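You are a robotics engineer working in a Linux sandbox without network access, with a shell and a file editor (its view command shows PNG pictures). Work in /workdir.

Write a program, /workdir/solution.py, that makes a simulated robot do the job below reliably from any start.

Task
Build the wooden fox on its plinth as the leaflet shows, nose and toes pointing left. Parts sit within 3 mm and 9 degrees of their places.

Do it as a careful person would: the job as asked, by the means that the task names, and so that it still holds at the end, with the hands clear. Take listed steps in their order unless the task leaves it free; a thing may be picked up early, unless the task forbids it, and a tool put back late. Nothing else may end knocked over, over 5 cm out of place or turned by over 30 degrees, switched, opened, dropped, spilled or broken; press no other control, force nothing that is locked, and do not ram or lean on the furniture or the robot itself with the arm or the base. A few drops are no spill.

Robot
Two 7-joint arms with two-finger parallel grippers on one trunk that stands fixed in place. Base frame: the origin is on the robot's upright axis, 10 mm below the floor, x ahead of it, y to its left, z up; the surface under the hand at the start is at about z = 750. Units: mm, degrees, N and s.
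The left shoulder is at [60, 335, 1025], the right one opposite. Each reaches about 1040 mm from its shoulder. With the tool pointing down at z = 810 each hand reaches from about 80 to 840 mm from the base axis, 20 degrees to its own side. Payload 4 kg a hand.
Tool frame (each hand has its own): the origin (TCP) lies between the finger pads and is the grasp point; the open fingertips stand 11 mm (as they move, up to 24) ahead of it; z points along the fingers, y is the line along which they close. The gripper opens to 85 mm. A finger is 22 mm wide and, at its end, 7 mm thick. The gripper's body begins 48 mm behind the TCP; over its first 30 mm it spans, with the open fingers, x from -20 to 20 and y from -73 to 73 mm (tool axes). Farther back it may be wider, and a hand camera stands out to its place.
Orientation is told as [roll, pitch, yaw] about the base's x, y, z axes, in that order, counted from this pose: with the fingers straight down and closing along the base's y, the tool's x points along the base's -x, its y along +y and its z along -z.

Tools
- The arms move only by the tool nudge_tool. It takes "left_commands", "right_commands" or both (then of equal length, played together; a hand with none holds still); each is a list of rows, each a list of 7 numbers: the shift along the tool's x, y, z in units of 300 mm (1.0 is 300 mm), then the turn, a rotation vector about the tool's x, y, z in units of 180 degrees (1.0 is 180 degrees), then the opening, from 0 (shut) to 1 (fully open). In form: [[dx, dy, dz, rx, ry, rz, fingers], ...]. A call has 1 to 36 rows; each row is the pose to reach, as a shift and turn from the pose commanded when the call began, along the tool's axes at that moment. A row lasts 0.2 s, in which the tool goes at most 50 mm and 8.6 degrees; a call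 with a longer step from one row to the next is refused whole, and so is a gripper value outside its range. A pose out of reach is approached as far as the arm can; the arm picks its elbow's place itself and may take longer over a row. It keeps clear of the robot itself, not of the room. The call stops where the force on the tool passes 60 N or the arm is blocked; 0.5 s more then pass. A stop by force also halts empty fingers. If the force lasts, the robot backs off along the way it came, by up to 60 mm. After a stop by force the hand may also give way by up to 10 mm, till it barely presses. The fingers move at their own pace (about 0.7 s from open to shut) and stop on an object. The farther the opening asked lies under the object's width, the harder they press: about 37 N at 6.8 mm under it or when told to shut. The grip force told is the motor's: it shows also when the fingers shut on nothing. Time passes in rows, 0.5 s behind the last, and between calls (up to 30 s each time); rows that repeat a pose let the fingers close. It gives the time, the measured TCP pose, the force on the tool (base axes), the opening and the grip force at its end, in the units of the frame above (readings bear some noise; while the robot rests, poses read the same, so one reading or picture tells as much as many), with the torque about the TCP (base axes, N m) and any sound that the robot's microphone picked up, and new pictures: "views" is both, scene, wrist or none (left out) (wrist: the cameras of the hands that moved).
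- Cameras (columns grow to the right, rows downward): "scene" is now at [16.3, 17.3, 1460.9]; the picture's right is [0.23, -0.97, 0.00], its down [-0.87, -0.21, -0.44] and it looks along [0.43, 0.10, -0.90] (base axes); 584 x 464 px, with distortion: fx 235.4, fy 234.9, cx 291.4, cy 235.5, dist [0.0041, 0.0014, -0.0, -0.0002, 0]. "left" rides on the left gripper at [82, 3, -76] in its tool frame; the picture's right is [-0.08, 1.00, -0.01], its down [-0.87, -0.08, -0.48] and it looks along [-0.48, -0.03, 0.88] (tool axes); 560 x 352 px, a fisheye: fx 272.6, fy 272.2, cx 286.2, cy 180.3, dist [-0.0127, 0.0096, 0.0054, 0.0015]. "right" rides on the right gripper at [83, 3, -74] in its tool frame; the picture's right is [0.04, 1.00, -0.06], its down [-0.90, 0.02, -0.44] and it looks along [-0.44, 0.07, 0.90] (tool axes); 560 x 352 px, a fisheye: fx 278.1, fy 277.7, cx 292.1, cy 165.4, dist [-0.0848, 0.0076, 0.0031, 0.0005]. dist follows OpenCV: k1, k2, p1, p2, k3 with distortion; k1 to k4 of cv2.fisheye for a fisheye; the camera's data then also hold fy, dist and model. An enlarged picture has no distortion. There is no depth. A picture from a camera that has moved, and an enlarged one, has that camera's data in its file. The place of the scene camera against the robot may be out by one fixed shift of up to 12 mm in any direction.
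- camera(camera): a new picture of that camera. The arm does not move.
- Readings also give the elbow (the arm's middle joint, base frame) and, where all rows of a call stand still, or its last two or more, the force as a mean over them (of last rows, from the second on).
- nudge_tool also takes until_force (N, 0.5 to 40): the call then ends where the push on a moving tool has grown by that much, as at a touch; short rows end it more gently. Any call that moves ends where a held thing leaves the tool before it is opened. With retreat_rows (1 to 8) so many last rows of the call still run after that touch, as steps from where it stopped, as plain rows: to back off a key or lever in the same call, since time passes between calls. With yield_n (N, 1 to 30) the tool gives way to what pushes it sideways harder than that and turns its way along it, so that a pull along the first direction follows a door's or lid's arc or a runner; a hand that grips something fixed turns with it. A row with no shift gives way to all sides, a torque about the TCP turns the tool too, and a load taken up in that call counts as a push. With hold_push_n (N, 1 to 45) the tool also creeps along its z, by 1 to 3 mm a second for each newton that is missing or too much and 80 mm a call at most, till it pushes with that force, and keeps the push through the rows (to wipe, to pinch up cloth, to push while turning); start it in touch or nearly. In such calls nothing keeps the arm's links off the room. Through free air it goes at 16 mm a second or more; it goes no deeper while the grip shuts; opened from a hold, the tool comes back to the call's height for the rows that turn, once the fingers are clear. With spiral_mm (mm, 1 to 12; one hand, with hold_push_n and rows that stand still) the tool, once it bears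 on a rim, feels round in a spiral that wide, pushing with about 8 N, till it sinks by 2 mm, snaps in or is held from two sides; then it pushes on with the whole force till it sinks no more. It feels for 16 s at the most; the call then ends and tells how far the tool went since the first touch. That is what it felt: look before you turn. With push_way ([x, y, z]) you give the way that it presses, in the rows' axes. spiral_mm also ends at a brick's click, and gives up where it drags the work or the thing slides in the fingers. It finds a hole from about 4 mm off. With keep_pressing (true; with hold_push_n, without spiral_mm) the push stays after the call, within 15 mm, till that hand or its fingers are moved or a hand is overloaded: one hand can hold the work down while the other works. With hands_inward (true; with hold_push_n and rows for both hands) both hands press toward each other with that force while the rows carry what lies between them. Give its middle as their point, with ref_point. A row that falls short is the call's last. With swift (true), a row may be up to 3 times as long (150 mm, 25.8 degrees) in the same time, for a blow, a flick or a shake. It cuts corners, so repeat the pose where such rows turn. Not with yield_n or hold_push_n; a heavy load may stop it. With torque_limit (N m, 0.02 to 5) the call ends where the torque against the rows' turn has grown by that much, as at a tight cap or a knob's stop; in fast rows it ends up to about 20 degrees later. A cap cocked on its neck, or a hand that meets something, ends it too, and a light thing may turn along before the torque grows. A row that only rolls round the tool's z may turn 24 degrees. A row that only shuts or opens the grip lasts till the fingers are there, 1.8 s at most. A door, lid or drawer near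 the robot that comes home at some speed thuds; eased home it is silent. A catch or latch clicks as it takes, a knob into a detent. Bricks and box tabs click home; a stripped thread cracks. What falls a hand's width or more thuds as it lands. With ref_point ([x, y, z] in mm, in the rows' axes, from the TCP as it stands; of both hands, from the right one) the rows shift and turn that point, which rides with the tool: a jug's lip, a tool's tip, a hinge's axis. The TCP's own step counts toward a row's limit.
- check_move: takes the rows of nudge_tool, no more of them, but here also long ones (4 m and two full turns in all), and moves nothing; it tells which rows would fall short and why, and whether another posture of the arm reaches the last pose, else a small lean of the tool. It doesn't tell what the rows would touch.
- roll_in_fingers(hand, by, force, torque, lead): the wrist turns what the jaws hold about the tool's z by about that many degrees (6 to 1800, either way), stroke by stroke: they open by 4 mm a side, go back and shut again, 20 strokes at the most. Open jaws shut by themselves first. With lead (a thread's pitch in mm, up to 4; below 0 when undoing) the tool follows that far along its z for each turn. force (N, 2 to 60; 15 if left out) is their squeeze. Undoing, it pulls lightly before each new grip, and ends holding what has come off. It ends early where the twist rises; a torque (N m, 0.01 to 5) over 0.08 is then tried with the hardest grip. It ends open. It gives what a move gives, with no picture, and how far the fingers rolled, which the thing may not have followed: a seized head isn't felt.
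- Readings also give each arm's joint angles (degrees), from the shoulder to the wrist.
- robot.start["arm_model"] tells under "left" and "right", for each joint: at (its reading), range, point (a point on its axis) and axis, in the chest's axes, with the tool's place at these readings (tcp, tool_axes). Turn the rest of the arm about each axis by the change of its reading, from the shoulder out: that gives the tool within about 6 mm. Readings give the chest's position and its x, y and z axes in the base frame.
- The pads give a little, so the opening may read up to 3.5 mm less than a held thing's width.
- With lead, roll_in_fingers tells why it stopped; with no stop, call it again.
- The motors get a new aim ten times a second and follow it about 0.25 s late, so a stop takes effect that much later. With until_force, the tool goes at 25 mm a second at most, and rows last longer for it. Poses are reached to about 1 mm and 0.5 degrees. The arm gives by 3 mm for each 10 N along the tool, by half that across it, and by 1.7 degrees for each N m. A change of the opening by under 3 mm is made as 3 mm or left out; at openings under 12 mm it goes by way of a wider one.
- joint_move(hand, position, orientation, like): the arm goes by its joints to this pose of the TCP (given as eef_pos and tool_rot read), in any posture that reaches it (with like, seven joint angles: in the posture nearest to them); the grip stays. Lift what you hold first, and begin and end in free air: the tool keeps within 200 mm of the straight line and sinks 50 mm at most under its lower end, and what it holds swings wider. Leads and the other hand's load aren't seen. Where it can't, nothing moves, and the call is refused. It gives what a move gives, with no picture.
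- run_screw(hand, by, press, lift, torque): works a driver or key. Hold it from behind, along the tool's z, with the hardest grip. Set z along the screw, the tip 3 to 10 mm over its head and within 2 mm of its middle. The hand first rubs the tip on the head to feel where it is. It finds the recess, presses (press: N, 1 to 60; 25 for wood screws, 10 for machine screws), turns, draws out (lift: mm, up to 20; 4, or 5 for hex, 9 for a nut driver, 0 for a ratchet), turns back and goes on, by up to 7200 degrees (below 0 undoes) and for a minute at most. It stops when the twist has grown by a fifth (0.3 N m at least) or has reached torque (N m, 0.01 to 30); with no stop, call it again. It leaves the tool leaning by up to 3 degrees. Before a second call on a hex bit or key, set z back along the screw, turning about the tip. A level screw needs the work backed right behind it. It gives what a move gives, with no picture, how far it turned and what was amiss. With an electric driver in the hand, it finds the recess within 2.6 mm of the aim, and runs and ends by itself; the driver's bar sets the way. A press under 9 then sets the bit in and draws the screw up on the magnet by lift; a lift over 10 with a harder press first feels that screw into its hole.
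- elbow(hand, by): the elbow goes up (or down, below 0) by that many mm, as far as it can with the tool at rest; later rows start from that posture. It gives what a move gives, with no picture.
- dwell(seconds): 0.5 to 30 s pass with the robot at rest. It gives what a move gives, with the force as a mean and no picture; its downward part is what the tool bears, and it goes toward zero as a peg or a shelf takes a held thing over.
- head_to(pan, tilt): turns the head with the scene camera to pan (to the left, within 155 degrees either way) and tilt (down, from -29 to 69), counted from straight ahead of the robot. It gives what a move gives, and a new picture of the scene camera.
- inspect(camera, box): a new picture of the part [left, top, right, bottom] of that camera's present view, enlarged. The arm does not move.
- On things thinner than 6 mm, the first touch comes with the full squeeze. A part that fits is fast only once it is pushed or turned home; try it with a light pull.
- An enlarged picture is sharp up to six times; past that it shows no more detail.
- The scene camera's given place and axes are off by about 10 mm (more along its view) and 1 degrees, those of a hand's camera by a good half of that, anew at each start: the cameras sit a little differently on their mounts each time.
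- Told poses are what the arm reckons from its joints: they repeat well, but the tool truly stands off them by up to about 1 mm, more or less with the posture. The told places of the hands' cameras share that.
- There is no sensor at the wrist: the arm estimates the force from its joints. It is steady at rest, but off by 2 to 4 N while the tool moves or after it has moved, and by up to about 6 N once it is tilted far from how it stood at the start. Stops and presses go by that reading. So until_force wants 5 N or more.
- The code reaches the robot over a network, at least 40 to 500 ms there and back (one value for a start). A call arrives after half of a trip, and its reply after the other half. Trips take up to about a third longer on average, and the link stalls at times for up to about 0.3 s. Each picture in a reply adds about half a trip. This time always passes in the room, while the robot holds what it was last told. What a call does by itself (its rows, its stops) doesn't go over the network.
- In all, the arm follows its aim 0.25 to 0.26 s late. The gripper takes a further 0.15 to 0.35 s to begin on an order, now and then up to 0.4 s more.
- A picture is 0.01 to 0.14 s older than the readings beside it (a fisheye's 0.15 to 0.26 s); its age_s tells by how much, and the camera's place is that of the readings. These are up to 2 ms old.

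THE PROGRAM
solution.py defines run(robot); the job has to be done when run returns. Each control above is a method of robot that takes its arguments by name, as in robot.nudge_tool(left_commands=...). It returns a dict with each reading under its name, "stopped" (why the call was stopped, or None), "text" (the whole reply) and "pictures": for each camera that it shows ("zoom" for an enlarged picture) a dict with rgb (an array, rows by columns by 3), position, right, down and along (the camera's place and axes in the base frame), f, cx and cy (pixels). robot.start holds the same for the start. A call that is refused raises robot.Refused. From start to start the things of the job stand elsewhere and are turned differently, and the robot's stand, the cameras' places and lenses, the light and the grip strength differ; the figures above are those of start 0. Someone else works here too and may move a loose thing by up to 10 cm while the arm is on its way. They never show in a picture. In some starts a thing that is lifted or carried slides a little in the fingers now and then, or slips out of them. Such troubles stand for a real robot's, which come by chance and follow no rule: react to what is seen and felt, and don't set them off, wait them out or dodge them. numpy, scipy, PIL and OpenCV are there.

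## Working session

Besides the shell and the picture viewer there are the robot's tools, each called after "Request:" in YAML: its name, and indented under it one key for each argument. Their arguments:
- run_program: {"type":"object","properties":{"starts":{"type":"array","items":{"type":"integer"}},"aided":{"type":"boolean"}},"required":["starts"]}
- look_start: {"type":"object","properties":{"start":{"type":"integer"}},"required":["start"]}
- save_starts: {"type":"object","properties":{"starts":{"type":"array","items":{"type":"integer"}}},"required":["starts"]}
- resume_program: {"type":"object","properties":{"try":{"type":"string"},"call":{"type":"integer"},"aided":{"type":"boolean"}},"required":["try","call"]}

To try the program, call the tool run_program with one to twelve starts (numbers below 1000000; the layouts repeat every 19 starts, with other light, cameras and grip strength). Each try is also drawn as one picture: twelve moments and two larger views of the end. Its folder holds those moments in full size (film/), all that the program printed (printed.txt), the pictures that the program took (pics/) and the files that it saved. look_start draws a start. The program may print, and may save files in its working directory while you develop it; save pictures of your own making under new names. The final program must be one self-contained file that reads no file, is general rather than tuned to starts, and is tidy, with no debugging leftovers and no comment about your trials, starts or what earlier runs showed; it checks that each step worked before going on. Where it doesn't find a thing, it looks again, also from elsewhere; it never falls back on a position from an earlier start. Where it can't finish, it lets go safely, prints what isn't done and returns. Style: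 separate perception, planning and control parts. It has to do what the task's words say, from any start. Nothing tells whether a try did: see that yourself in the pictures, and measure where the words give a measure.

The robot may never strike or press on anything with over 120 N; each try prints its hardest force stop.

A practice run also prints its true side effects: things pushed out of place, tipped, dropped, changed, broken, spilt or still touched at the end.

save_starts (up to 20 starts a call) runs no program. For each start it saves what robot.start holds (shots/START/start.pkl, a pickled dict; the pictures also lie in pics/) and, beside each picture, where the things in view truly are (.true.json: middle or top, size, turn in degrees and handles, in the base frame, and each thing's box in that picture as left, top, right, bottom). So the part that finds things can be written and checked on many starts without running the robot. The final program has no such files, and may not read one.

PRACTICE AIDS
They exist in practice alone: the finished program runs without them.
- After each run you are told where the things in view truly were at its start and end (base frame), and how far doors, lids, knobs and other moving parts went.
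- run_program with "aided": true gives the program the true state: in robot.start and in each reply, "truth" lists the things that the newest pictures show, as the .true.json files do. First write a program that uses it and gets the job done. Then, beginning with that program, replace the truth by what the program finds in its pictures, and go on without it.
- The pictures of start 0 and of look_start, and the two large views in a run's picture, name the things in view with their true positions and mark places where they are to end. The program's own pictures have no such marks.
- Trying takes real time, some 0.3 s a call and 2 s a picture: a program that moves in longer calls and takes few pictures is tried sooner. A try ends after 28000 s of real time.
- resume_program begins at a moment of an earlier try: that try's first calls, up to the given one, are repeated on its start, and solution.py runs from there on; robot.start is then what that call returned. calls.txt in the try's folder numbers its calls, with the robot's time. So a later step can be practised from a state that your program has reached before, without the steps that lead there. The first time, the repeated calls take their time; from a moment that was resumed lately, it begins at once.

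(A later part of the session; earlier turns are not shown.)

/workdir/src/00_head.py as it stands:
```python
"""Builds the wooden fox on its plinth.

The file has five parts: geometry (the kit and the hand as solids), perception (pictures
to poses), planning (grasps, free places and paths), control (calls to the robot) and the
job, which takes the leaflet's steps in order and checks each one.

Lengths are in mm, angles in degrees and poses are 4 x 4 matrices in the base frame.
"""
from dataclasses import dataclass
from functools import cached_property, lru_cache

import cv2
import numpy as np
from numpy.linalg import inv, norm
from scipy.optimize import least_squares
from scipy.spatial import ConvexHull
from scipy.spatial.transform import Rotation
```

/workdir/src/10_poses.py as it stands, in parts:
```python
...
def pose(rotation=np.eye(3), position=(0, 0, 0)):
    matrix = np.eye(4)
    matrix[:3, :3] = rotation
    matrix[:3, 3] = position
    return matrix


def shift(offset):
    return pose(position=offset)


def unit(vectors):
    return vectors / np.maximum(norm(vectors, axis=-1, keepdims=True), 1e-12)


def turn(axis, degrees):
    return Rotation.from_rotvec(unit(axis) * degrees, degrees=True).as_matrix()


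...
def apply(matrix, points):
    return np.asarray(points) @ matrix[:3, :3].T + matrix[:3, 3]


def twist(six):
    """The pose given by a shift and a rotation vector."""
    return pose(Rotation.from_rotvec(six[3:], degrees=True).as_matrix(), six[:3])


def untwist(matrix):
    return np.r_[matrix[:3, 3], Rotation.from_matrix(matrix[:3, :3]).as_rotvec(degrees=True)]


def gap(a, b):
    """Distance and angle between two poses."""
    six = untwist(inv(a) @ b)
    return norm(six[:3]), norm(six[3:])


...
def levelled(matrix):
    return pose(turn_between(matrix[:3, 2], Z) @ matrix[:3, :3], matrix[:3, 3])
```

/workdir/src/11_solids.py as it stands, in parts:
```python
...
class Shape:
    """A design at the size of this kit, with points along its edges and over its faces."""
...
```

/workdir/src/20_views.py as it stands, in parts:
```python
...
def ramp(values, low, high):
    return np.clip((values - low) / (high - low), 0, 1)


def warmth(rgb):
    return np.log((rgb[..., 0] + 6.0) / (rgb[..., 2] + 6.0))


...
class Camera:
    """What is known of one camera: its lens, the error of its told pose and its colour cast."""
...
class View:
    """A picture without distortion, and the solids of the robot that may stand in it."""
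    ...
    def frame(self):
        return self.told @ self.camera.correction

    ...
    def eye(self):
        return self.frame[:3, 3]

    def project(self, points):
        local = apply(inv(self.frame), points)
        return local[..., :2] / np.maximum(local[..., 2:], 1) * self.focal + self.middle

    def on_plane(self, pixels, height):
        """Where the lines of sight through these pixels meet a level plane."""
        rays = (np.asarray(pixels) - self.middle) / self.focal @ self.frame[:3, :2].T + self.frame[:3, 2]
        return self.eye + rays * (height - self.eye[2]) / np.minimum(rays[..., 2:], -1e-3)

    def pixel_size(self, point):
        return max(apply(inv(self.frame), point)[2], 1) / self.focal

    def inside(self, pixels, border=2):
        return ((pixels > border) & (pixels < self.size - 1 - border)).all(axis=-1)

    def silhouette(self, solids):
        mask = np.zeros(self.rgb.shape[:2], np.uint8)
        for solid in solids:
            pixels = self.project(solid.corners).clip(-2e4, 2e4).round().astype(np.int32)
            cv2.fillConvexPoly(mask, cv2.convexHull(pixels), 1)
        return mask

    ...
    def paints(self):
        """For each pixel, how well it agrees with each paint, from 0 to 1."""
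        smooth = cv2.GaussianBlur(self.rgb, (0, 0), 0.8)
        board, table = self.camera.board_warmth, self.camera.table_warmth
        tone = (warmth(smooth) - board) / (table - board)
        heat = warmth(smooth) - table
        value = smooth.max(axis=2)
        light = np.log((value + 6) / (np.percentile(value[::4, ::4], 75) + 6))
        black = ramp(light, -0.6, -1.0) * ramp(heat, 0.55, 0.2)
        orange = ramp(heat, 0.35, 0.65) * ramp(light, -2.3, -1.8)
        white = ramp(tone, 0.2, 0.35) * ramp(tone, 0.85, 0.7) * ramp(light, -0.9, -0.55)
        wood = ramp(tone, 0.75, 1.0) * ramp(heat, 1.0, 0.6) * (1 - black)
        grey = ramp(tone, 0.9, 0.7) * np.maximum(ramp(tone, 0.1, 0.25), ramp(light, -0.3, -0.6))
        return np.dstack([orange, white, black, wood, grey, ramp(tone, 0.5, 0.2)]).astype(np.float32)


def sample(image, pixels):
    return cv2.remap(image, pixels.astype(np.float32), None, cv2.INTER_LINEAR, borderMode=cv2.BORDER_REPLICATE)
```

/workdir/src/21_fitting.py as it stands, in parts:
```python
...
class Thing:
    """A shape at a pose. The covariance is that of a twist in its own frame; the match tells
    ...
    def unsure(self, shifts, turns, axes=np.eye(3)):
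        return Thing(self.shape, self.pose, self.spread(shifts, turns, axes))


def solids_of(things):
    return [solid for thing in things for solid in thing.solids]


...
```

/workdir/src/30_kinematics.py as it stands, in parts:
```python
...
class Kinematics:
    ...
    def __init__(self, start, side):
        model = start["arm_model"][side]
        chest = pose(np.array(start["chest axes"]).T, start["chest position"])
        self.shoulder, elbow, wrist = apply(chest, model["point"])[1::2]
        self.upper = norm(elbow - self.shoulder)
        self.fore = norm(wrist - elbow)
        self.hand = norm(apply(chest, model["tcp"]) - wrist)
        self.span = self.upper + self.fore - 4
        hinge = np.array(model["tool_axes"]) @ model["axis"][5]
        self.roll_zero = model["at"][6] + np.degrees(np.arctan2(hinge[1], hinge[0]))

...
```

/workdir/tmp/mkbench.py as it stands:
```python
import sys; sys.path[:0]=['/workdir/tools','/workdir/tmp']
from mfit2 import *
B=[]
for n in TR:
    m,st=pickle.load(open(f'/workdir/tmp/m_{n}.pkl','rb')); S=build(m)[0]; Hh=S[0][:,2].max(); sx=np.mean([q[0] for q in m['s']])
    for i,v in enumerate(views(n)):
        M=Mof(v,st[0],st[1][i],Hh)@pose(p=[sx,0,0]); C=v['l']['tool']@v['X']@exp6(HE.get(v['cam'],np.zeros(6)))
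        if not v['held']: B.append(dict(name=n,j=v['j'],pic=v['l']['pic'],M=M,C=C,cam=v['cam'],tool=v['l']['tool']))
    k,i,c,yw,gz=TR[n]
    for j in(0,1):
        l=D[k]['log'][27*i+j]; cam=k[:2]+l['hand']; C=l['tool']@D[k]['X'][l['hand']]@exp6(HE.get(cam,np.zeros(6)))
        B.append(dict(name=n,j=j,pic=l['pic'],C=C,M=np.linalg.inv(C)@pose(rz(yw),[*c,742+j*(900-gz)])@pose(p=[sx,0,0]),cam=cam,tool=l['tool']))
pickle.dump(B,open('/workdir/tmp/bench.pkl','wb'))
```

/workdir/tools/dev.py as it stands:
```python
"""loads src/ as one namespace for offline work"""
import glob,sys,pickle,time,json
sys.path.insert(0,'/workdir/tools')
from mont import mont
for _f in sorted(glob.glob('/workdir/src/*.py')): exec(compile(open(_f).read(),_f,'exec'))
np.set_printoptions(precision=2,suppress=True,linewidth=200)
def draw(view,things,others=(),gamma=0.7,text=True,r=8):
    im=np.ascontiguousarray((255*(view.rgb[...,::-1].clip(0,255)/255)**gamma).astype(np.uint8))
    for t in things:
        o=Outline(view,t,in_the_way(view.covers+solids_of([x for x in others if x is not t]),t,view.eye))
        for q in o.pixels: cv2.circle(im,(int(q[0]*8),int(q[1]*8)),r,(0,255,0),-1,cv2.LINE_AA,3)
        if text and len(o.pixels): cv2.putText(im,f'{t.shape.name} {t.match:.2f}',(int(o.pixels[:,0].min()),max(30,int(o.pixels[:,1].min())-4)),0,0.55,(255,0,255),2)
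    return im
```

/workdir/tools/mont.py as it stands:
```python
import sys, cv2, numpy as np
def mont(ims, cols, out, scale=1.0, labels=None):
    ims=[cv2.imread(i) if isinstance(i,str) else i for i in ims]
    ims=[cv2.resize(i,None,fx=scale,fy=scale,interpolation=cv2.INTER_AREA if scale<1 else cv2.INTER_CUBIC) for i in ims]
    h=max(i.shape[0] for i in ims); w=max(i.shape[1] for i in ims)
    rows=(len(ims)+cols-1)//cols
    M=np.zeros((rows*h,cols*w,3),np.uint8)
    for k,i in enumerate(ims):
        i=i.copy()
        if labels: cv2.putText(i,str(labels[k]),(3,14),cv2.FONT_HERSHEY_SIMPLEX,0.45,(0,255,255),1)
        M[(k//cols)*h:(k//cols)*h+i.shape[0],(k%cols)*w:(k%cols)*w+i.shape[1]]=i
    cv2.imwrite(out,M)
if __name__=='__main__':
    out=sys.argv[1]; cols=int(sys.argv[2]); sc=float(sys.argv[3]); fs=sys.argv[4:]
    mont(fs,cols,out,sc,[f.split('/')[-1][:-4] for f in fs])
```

View /workdir/tmp/a.png

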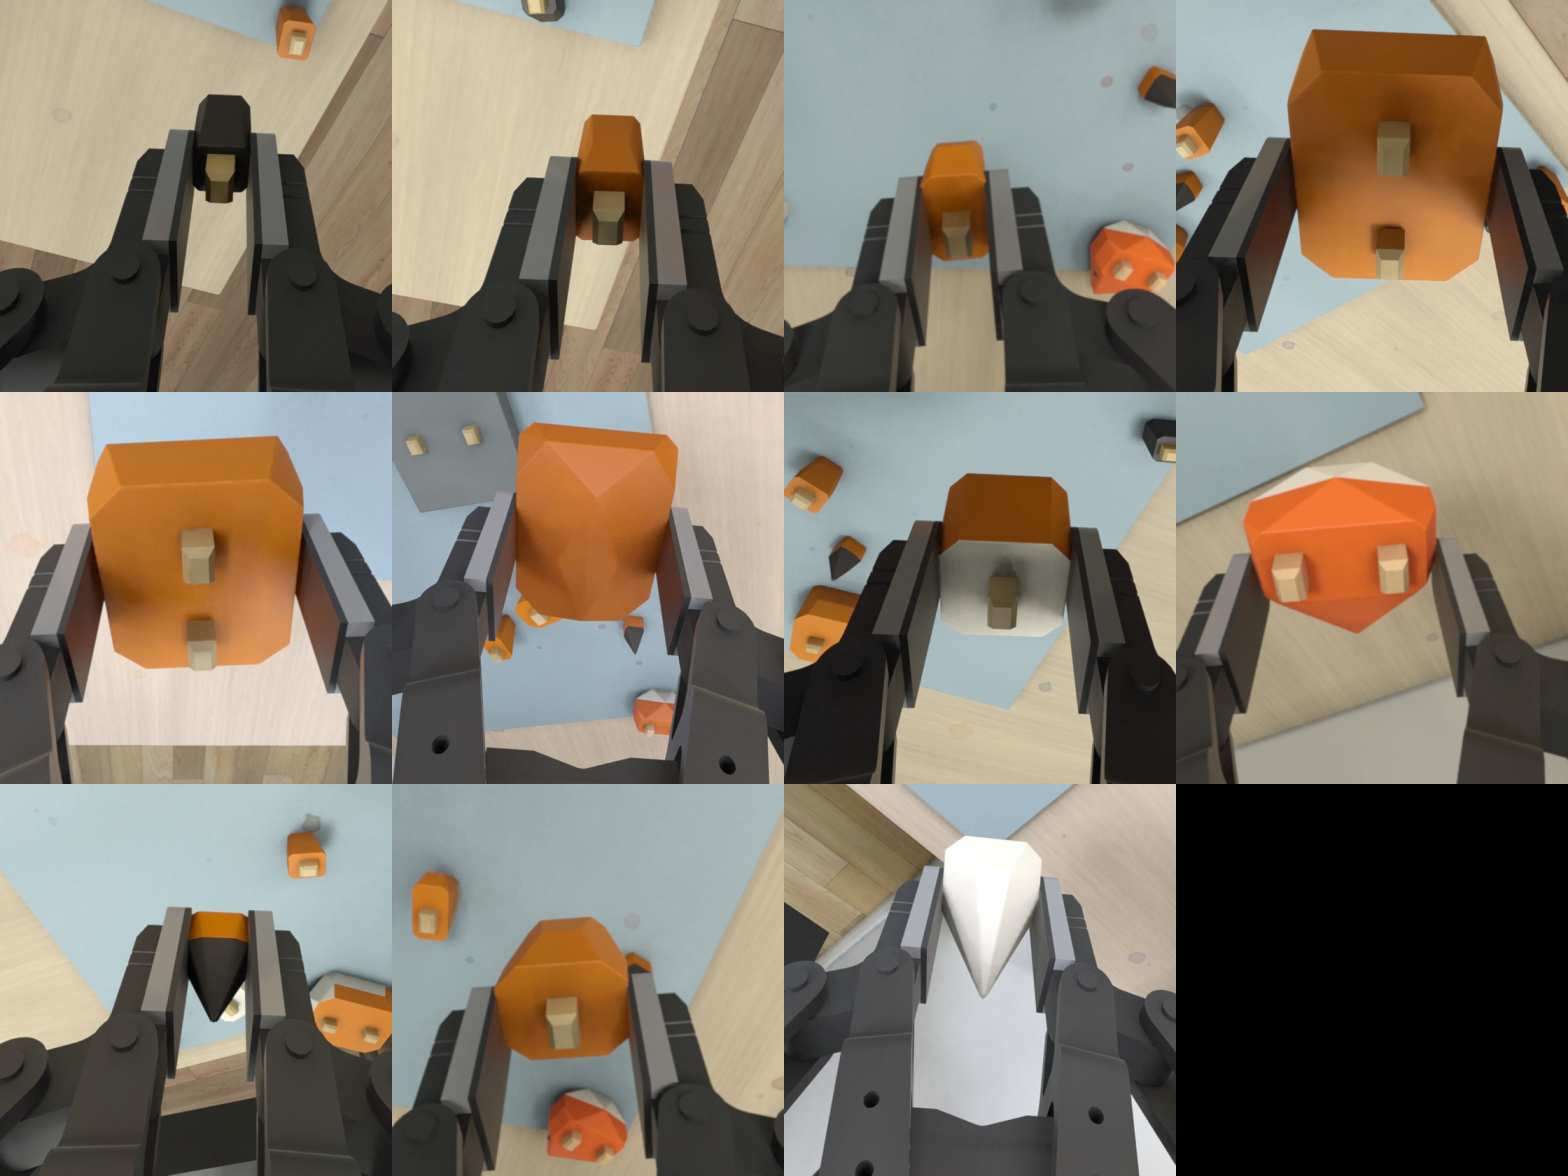

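```bash
cd /workdir; sed -i 's/742+j\*(900-gz)/900-gz if j else 742/' tmp/mkbench.py; python3 tmp/mkbench.py
cat > src/22_bench.py <<'E'

class Bench:
    """The blue board and the free table round it. Its frame lies in the board's top, in the
    middle, with x pointing away from the robot."""

    ROUGH_HEIGHT = 750
    THICKNESS = 9
    CELL = 3

    def __init__(self, view, height=ROUGH_HEIGHT):
        self.height = height
        self.frame = shift([550, 0, height])
        cells, rgb = self._from_above(view)
        tone, value = warmth(rgb), rgb.max(axis=2)
        central = (abs(cells[..., :2]) < (170, 300)).all(axis=2)
        lit = value > 0.4 * np.median(value[central])
        board = np.percentile(tone[central & lit], 25)
        blue = ((tone < board + 0.17) & lit).astype(np.uint8)
        _, labels = cv2.connectedComponents(cv2.morphologyEx(blue, cv2.MORPH_OPEN, np.ones((5, 5))))
        largest = np.bincount(labels[central], minlength=2)[1:].argmax() + 1
        if (labels == largest).sum() * self.CELL ** 2 < 1e5:
            raise Trouble("the board is not in view")
        middle, size, angle = cv2.minAreaRect(cells[labels == largest][:, :2].astype(np.float32))
        self.frame = pose(turn(Z, (angle + 45) % 90 - 45), [*middle, height])
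        self.half = np.sort(size) / 2

        cells, rgb = self._from_above(view)
        tone, value = warmth(rgb), rgb.max(axis=2)
        beyond = (abs(cells[..., :2]) - self.half).max(axis=2)
        border = (beyond > 8) & (beyond < 35)
        board, table = np.median(tone[beyond < 0]), np.median(tone[border])
        view.camera.board_warmth, view.camera.table_warmth = board, table
        self.low, self.high = self._free_table(view, np.median(value[border]))

    def _from_above(self, view):
        xs, ys = np.mgrid[-450:451:self.CELL, -750:751:self.CELL]
        cells = np.dstack([xs, ys, np.zeros(xs.shape)])
        return cells, sample(view.rgb, view.project(apply(self.frame, cells)))

    def _free_table(self, view, table_value):
        return -self.half - (60, 220), self.half + (90, 220)

    def beyond_board(self, points):
        """How far the points lie beyond the board's edge, seen from above; below 0 on it."""
        return (abs(apply(inv(self.frame), points)[..., :2]) - self.half).max(axis=-1)

    def beyond_table(self, points):
        local = apply(inv(self.frame), points)[..., :2]
        return np.maximum(local - self.high, self.low - local).max(axis=-1)

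    def ground(self, points, margin=0):
        """The height of what lies under the points, with the board taken wider by the margin."""
        return self.height - self.THICKNESS * (self.beyond_board(points) > margin)

    def find_plinth(self, view):
        """A rough pose of the plinth: the plinth-sized patch of the board that is darkest."""
        cells, rgb = self._from_above(view)
        value = rgb.max(axis=2)
        on_board = (abs(cells[..., :2]) < self.half).all(axis=2)
        dark = ramp(value / np.median(value[on_board]), 0.9, 0.7) * on_board
        share = cv2.blur(dark, (200 // self.CELL, 100 // self.CELL))
        middle = apply(self.frame, cells[share > 0.95 * share.max()].mean(axis=0))
        middle = view.on_plane(view.project(middle), self.height + 8)
        shape = Shape("plinth", PLINTH)
        return Thing(shape, pose(self.frame[:3, :3] @ turn(Z, -90), middle) @ shift(-shape.centre))

    def adopt_colours(self, view, scene):
        """Sets the colour cast of the view's camera by the board in it."""
        pixels = np.mgrid[4:view.size[0]:8, 4:view.size[1]:8].reshape(2, -1).T
        pixels = pixels[self.beyond_board(view.on_plane(pixels, self.height)) < -20]
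        view.camera.board_warmth = np.percentile(warmth(view.rgb[pixels[:, 1], pixels[:, 0]]), 30)
        view.camera.table_warmth = view.camera.board_warmth + scene.table_warmth - scene.board_warmth


def calibrate(sightings):
    """Finds the plinth's pose and size, and the errors of the cameras' told poses.

    Each sighting is a view and the pose, in its camera's frame, of a plinth of nominal size.
    The cameras get their corrections; the pose, the scale and each sighting's miss are returned.
    """
    cameras = list({view.camera: None for view, _ in sightings})
    rough = levelled(sightings[0][0].told @ sightings[0][1])
    middle = np.mean(PLINTH.corners, axis=0) * [1, 0, 1]

    def plinth(values):
        return rough @ twist(np.r_[values[:3], 0, 0, values[3]]), 1 + values[4] / 100

    def misses(values):
        place, scale = plinth(values)
        corrections = dict(zip(cameras, map(twist, values[5:].reshape(-1, 6))))
        return np.array([untwist(inv(place @ shift(middle * scale)) @ view.told @ corrections[view.camera]
                                 @ pose(seen[:3, :3], apply(seen, middle) * scale)) for view, seen in sightings])

    def residuals(values):
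        noise = [[1.5] * 3 + [0.3] * 3 if view.camera.name == "scene" else [0.4] * 3 + [0.2] * 3
                 for view, _ in sightings]
        return np.r_[(misses(values) / noise).ravel(), values[5:] / np.tile([8, 8, 12, 1, 1, 1], len(cameras)),
                     (plinth(values)[0][2, 3] - Bench.ROUGH_HEIGHT) / 10, values[4] / 8]

    values = least_squares(residuals, np.zeros(5 + 6 * len(cameras))).x
    values = least_squares(residuals, values, loss="soft_l1", f_scale=2).x
    for camera, six in zip(cameras, values[5:].reshape(-1, 6)):
        camera.correction = twist(six)
    return *plinth(values), misses(values)

E
cat >> src/00_head.py <<'E'

class Trouble(Exception):
    """Something did not go as planned."""

E
python3 - <<'E'
s=open('src/30_kinematics.py').read()
s=s.replace('''        self.roll_zero = model["at"][6] + np''','''        self.roll_sign = np.sign(np.dot(model["tool_axes"][2], model["axis"][6]))
        self.roll_zero = self.roll_sign * model["at"][6] + np''')
open('src/30_kinematics.py','w').write(s)
import pickle
m=pickle.load(open('shots/0/start.pkl','rb'))['arm_model']['right']; print(m['at'],m['axis'])
E
cat > tmp/t4.py <<'E'
import sys; sys.path.insert(0,'/workdir/tools')
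from dev import *
import os
for i in sorted(map(int,os.listdir('/workdir/shots'))):
    s=pickle.load(open(f'/workdir/shots/{i}/start.pkl','rb')); p=s['pictures']['scene']; c=Camera('scene',p); v=View(p,c); b=Bench(v); t=b.find_plinth(v)
    print(i,untwist(b.frame)[[0,1,5]].round(),b.half.round(),round(c.board_warmth,2),round(c.table_warmth-c.board_warmth,2),apply(inv(b.frame),t.centre)[:2].round())
E
python3 tmp/t4.py; python3 tmp/t3.py >/dev/null
```

```text
[-38.38, 29.63, -74.75, 83.17, 28.51, 88.45, 144.93] [[0.0, 0.0, 1.0], [0.6208, 0.784, 0.0], [-0.3875, 0.3069, -0.8693], [-0.4941, 0.7269, 0.4769], [-0.8188, -0.5735, 0.0258], [-0.5737, 0.8191, -0.0003], [-0.0012, -0.0004, 1.0]]
0 [-91.   1.  -1.] [164. 392.] -0.08 0.03 [  80. -173.]
1 [ 58. 110.   1.] [164. 372.] -0.21 0.42 [ -20. -211.]
2 [-65.  16.   4.] [153. 382.] -0.17 0.04 [ 85. 203.]
3 [-63.  -2.   5.] [158. 382.] -0.09 0.03 [ -19. -229.]
4 [-15.  13.  -4.] [166. 397.] -0.03 0.32 [  21. -210.]
5 [-23. -60.   5.] [170. 391.] -0.08 0.12 [   2. -180.]
6 [-41. -65.   3.] [161. 391.] 0.05 0.02 [ -72. -265.]
7 [-70.  -6.   0.] [158. 387.] -0.04 0.06 [  64. -122.]
8 [ 39. 104.   6.] [161. 373.] -0.07 0.15 [-41.  85.]
9 [-106.  -19.    3.] [152. 385.] -0.07 0.02 [ 87. 218.]
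10 [ -46. -107.   -6.] [161. 386.] 0.06 0.07 [  25. -245.]
11 [-158.   78.   -1.] [164. 374.] -0.08 0.01 [   7. -237.]
12 [-2. -7. -4.] [160. 383.] -0.03 0.07 [  70. -266.]
13 [-21.  15.  -3.] [166. 381.] -0.21 0.08 [ -94. -280.]
14 [16. 56. -3.] [160. 393.] 0.06 0.1 [-55. 155.]
15 [-45.  72.   6.] [162. 400.] -0.1 0.05 [  79. -112.]
16 [-26.  79.  -6.] [164. 409.] -0.07 0.32 [ 12. 124.]
17 [-158.  104.    0.] [160. 392.] 0.3 -0.21 [ 108. -176.]
18 [ 14. -39.   5.] [158. 379.] -0.04 0.2 [ -82. -276.]
19 [-107.  -11.   -0.] [166. 398.] -0.06 0.01 [-101. -301.]
20 [53. 97.  2.] [162. 368.] -0.06 0.34 [ -67. -263.]
26 [-60. -18.   0.] [159. 396.] -0.33 0.09 [  31. -195.]
30 [-173.   88.   -1.] [163. 373.] -0.02 0.0 [  12. -240.]
38 [-110.   -1.   -1.] [167. 401.] -0.2 0.02 [ -71. -300.]
49 [-151.   69.   -1.] [163. 370.] 0.27 -0.27 [ 115. -237.]
1000 [  4. -17.  -4.] [167. 396.] -0.04 0.06 [ -64. -208.]
100007 [ -50. -117.   -5.] [164. 389.] 0.02 0.05 [  18. -236.]
```

View /workdir/tmp/a.png

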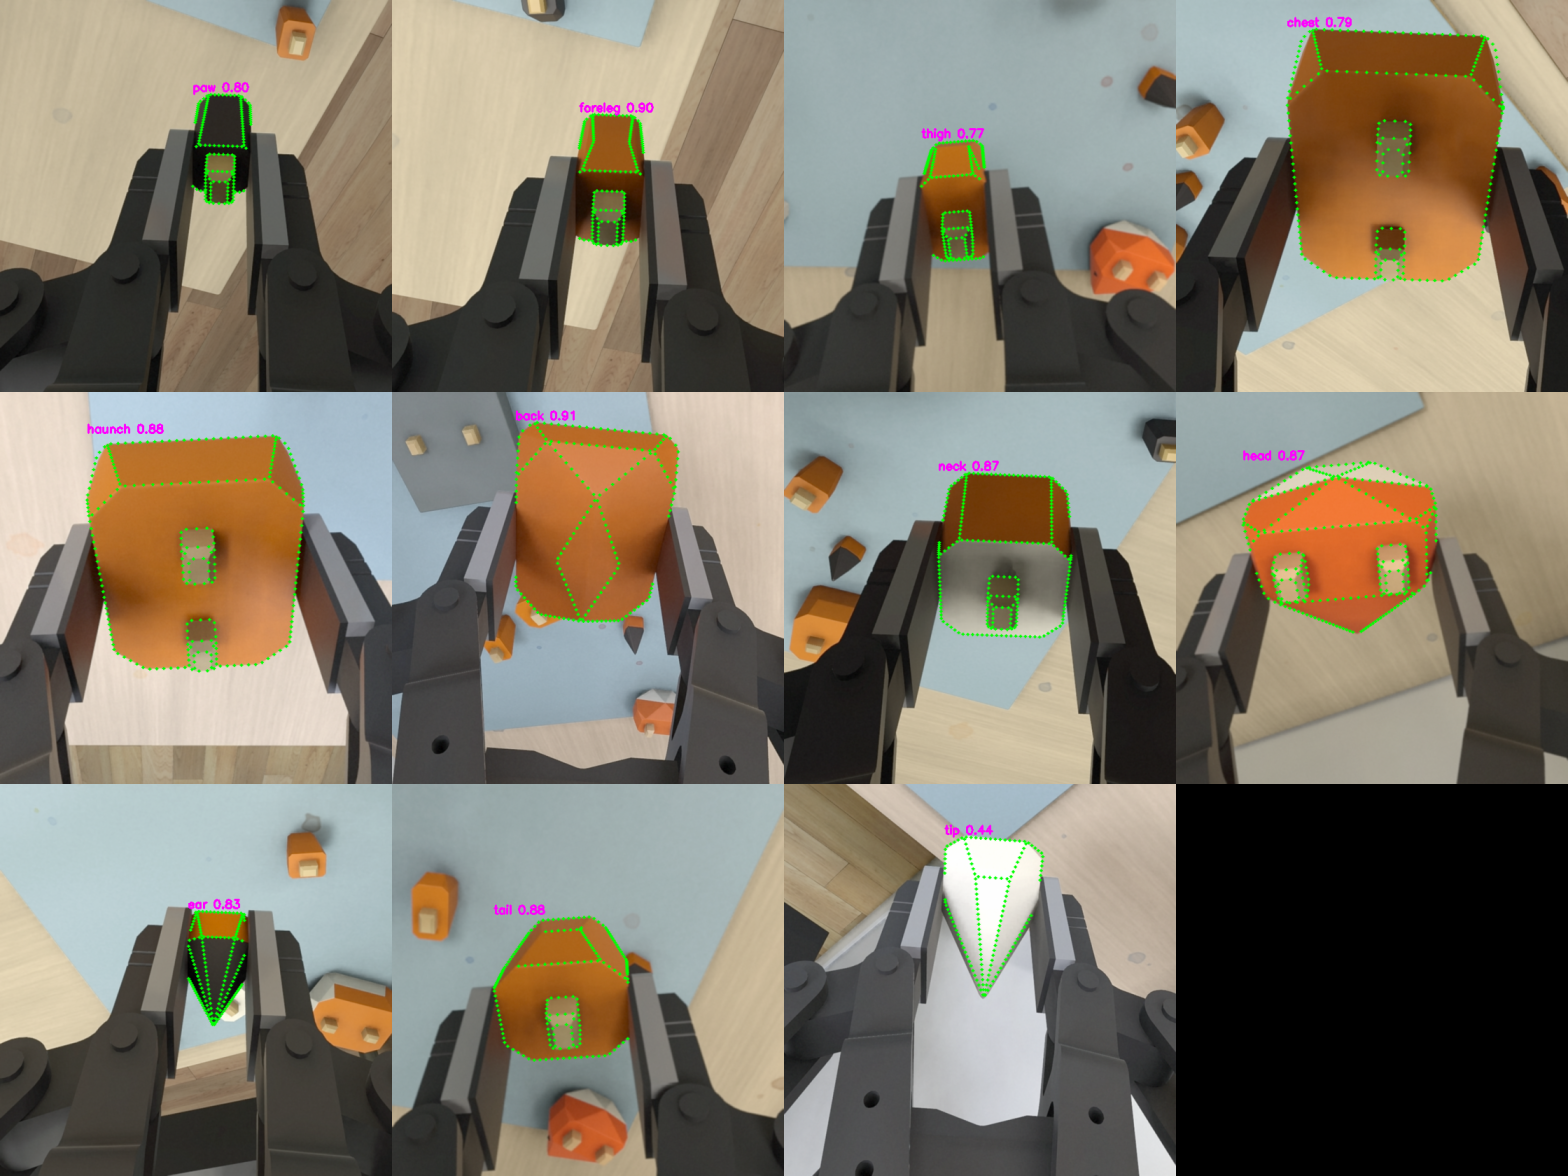

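```bash
cd /workdir; python3 - <<'E'
s=open('src/22_bench.py').read()
s=s.replace("self.frame = pose(turn(Z, (angle + 45) % 90 - 45), [*middle, height])","self.frame = self.frame @ pose(turn(Z, (angle + 45) % 90 - 45), [*middle, 0])")
s=s.replace("""        tone, value = warmth(rgb), rgb.max(axis=2)
        beyond =""","""        tone = warmth(rgb)
        beyond =""")
s=s.replace("self.low, self.high = self._free_table(view, np.median(value[border]))","""self.low = -self.half - (self._table_beyond(view, -X, 25), self._table_beyond(view, -Y, 170))
        self.high = self.half + (self._table_beyond(view, X, 60), self._table_beyond(view, Y, 170))""")
a=s.index("    def _free_table"); b=s.index("    def beyond_board")
s=s[:a]+'''    def _table_beyond(self, view, outward, least):
        """How far the bare table runs on from one side of the board, up to its edge or the leaflet."""
        half, along = np.r_[self.half, 0], np.cross(Z, outward)
        distances = np.arange(least - 14, 280, self.CELL)
        cells = (outward * (half + distances[:, None, None]) + along * half * np.linspace(-1, 1, 100)[:, None]
                 - self.THICKNESS * Z)
        colours = np.log(sample(view.rgb, view.project(apply(self.frame, cells))) + 6)
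        ended = np.maximum.accumulate(abs(colours[3:] - colours[:-3]).max(axis=2) > 0.16).mean(axis=1) > 0.3
        return max(least, distances[2:][np.r_[ended, True].argmax()])

'''+s[b:]
open('src/22_bench.py','w').write(s)
s=open('src/20_views.py').read()
s=s.replace("        wood = ramp(","        white = np.maximum(white, ramp(smooth.min(axis=2), 225, 245))\n        wood = ramp(")
open('src/20_views.py','w').write(s)
E
cat > src/23_detect.py <<'E'

class Finder:
    """Explains the painted patches of one view by loose parts."""

    GOOD_MATCH = 0.72
    LEAST_MATCH = 0.55

    def __init__(self, view, shapes, bench, known, hints=()):
        self.view, self.shapes, self.bench = view, shapes, bench
        self.known, self.hints = list(known), hints
        self.pixel = view.pixel_size(view.on_plane(view.size / 2, bench.height))
        pixels = np.dstack(np.meshgrid(*map(np.arange, view.size)))
        off_table = bench.beyond_table(view.on_plane(pixels, bench.height - bench.THICKNESS)) > -3
        self.blind = off_table | self._covered(view.covers, 5) | self._covered(solids_of(known), 2.5)

    def _disc(self, radius):
        return cv2.getStructuringElement(cv2.MORPH_ELLIPSE, (2 * int(round(radius / self.pixel)) + 1,) * 2)

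    def _covered(self, solids, margin):
        return cv2.dilate(self.view.silhouette(solids), self._disc(margin)) > 0

    def parts(self):
        found = []
        open_pixels = self.view.paints[..., :WOOD].sum(axis=2) > 0.5
        for _ in range(30):
            patch = self._largest_patch(open_pixels & ~self.blind)
            if patch is None:
                break
            thing = self._explain(patch)
            explained = self._covered(thing.solids, 1.5) if thing else np.zeros_like(patch)
            if (explained & patch).sum() * self.pixel ** 2 < 60:
                open_pixels &= ~patch
                continue
            found.append(thing)
            self.known.append(thing)
            self.blind |= explained
        return found

    def _largest_patch(self, mask):
        mask = cv2.morphologyEx(mask.astype(np.uint8), cv2.MORPH_OPEN, self._disc(1.2))
        _, labels, stats, _ = cv2.connectedComponentsWithStats(cv2.morphologyEx(mask, cv2.MORPH_CLOSE, self._disc(2)))
        areas = stats[1:, cv2.CC_STAT_AREA] * self.pixel ** 2
        return labels == areas.argmax() + 1 if areas.max(initial=0) > 100 else None

    def _explain(self, patch):
        """The part that best explains the patch, or one of the parts that make it up."""
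        pixels = np.argwhere(patch)[:, ::-1]
        stride = max(int(5 / self.pixel), int(np.sqrt(len(pixels) / 120)))
        amounts = self.view.paints[patch][:, :WOOD].sum(axis=0)
        amounts += (cv2.dilate(patch.astype(np.uint8), np.ones((int(24 / self.pixel),) * 2)) & self.blind).sum()

        def merit(thing):
            share = (self._covered(thing.solids, 1) & patch).sum() / len(pixels)
            return thing.match + 0.3 * share + 0.04 * (thing.tilt < 25) - (share < 0.03)

        guesses = [Thing(hint.shape, hint.pose) for hint in self.hints if (self.view.silhouette(hint.solids) & patch).any()]
        fits = []
        for spots in (pixels.mean(axis=0)[None], pixels[(pixels % stride == 0).all(axis=1)]):
            spots = spots[self.view.inside(spots, 14 / self.pixel)]
            if len(spots):
                guesses += self._proposals(spots, amounts)
            fits += [self._fit(guess) for guess in guesses]
            guesses = []
            if not fits:
                continue
            best = max(fits, key=merit)
            if best.match > 0.4:
                about = shift(best.shape.centre)
                turned = [best.pose @ about @ pose(turn(Z, angle)) @ inv(about) for angle in (0, 90, 180, 270)]
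                best = max([best] + [self._fit(Thing(best.shape, place)) for place in turned], key=merit)
            fits = [best]
            if best.match > self.GOOD_MATCH:
                break
        return next((thing for thing in fits if thing.match > self.LEAST_MATCH and thing.seen > 0.5), None)

    def _fit(self, guess):
        at_edge = abs(self.bench.beyond_board(guess.centre)) < guess.shape.radius
        guess = guess.unsure(3, 8) if at_edge else guess.unsure((2.5, 2.5, 1.5), (4, 4, 8))
        return fit(self.view, guess, self.known)

    def _turns(self, shape, at_edge):
        """The ways in which the shape may lie; over the board's edge it may also lean."""
        yaws = Rotation.from_rotvec(np.outer(np.arange(0, 360, 12), Z), degrees=True).as_matrix()
        turns = [yaws @ rest for rest in shape.rests]
        if at_edge:
            turns += [turn(axis, lean) @ yaws for axis in self.bench.frame[:3, :2].T for lean in (-14, 14)]
        return np.vstack(turns)

    def _proposals(self, spots, amounts, most=7):
        """Rough poses, centred on the spots, whose painted surface covers most of the like paint."""
        view, ranked = self.view, []
        evidence = np.where(self.blind[..., None], 0, 2 * view.paints[..., :WOOD] - 1)
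        evidence = cv2.GaussianBlur(evidence, (0, 0), 1.2 / self.pixel)
        places = view.on_plane(spots, self.bench.height + 12)
        place = places.mean(axis=0)
        to_pixels = view.project(place + np.eye(3)) - view.project(place)
        sight = unit(view.eye - place)
        magnification = norm(np.cross(*to_pixels.T))
        for shape in self.shapes:
            turns = self._turns(shape, abs(self.bench.beyond_board(places)).min() < shape.radius)
            painted = np.flatnonzero(shape.face_paints[:200] < WOOD)
            paints = shape.face_paints[painted]
            weights = np.maximum(sight @ turns @ shape.face_normals[painted].T, 0) * shape.area / 200 * magnification
            likely = (weights @ np.eye(WOOD)[paints] < 1.5 * amounts + 250 * magnification).all(axis=1)
            turns, weights = turns[likely], weights[likely]
            offsets = (shape.face_points[painted] - shape.centre) @ (turns.transpose(0, 2, 1) @ to_pixels)
            middles = np.einsum("ijk,ij->ik", offsets, weights) / weights.sum(axis=1)[:, None]
            offsets = (offsets - middles[:, None]).round().astype(np.int32)
            scores = np.zeros((len(turns), len(spots)))
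            for k, (column, row) in enumerate(spots.round().astype(np.int32)):
                rows = (offsets[..., 1] + row).clip(0, view.size[1] - 1)
                columns = (offsets[..., 0] + column).clip(0, view.size[0] - 1)
                scores[:, k] = (evidence[rows, columns, paints] * weights).sum(axis=1)
            best = scores.max(axis=1) * np.where(turns[:, 2, 2] > 0.9, 1.15, 1)
            ranked += [(best[k], shape, turns[k], spots[scores[k].argmax()] - middles[k]) for k in np.argsort(-best)[:30]]

        chosen = []
        for score, shape, rotation, pixel in sorted(ranked, key=lambda entry: -entry[0]):
            above_ground = -((shape.corners - shape.centre) @ rotation[2]).min()
            ground = self.bench.ground(view.on_plane(pixel, self.bench.height + above_ground))
            thing = Thing(shape, pose(rotation, view.on_plane(pixel, ground + above_ground)) @ shift(-shape.centre))
            alike = [gap(other.pose, thing.pose)[1] for other in chosen if other.shape is shape]
            if score > 30 * magnification and len(chosen) < most and len(alike) < 4 and min(alike, default=180) > 25:
                chosen.append(thing)
        return chosen

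E
cat > tmp/t5.py <<'E'
import sys; sys.path.insert(0,'/workdir/tools')
from dev import *
L=pickle.load(open('/workdir/runs/011_start6/log.pkl','rb'))
cams={h:Camera(h,None) for h in('scene','left','right')}
V=[View(l['pic'],cams[l.get('hand','scene')]) for l in L[:26]]
b=Bench(V[0]); g=b.find_plinth(V[0]); print(untwist(b.frame),b.half,b.low+b.half,b.high-b.half,untwist(g.pose))
b.adopt_colours(V[9],cams['scene']); b.adopt_colours(V[21],cams['scene']); print([(c.board_warmth,c.table_warmth) for c in cams.values()])
S=[]
for v in [V[3]]+V[9:]:
    f=fit(v,g.unsure(12,2)); print(round(f.match,2),end=' ')
    if f.match>.65: S.append((v,inv(v.frame)@f.pose))
P,s,m=calibrate(S); print(untwist(P),s,[untwist(c.correction) for c in cams.values()]); print(m)
b=Bench(V[0],P[2,3]); shapes=[Shape(n,d,s) for n,d in KIT.items()]; pl=Thing(Shape('plinth',PLINTH,s),P); ims=[]
for v in V[1:9]:
    t0=time.time(); F=Finder(v,shapes,b,[pl]).parts(); print(round(time.time()-t0,1),end=' '); ims.append(draw(v,F+[pl],r=5))
mont(ims,4,'/workdir/tmp/a.png',0.8)
E
python3 tmp/t5.py
```

```text
[510.63 -66.54 750.     0.     0.     2.49] [161.33 391.46] [ -32. -243.] [142. 234.] [549.03 -21.66 749.5    0.     0.   -87.51]
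[(np.float32(-0.11887032), np.float32(0.3786708)), (np.float32(-0.1688737), np.float32(0.32866743)), (np.float32(-0.1356095), np.float32(0.36193162))]
0.62 0.86 0.82 0.79 0.75 0.88 0.74 0.91 0.84 0.13 0.22 0.13 0.35 0.82 0.23 0.59 0.18 0.18 [585.26 -14.51 744.01  -0.     0.   -87.29] 1.0019454067222262 [array([0., 0., 0., 0., 0., 0.]), array([-3.32, -0.38,  5.37,  0.66,  0.03,  0.05]), array([ 5.81, -6.57, -9.33, -0.09,  0.05,  0.18])]
[[-0.06 -0.08 -0.09 -0.14 -0.08 -0.01]
 [-0.15  0.17 -0.34  0.02  0.13  0.  ]
 [ 0.01  0.21  0.05 -0.15  0.16  0.11]
 [-0.06 -0.13  0.17 -0.12 -0.11 -0.13]
 [ 0.36  0.03  0.14 -0.04  0.06  0.  ]
 [ 0.1  -0.17  0.12 -0.32  0.17  0.02]
 [-0.09  0.1  -0.14  0.02  0.07 -0.01]
 [-0.11 -0.13  0.07  0.53 -0.02  0.  ]
 [ 0.02  0.01 -0.   -0.02  0.01  0.01]]
0.9 3.5 1.7 0.4 1.0 2.0 1.6 1.7 
```

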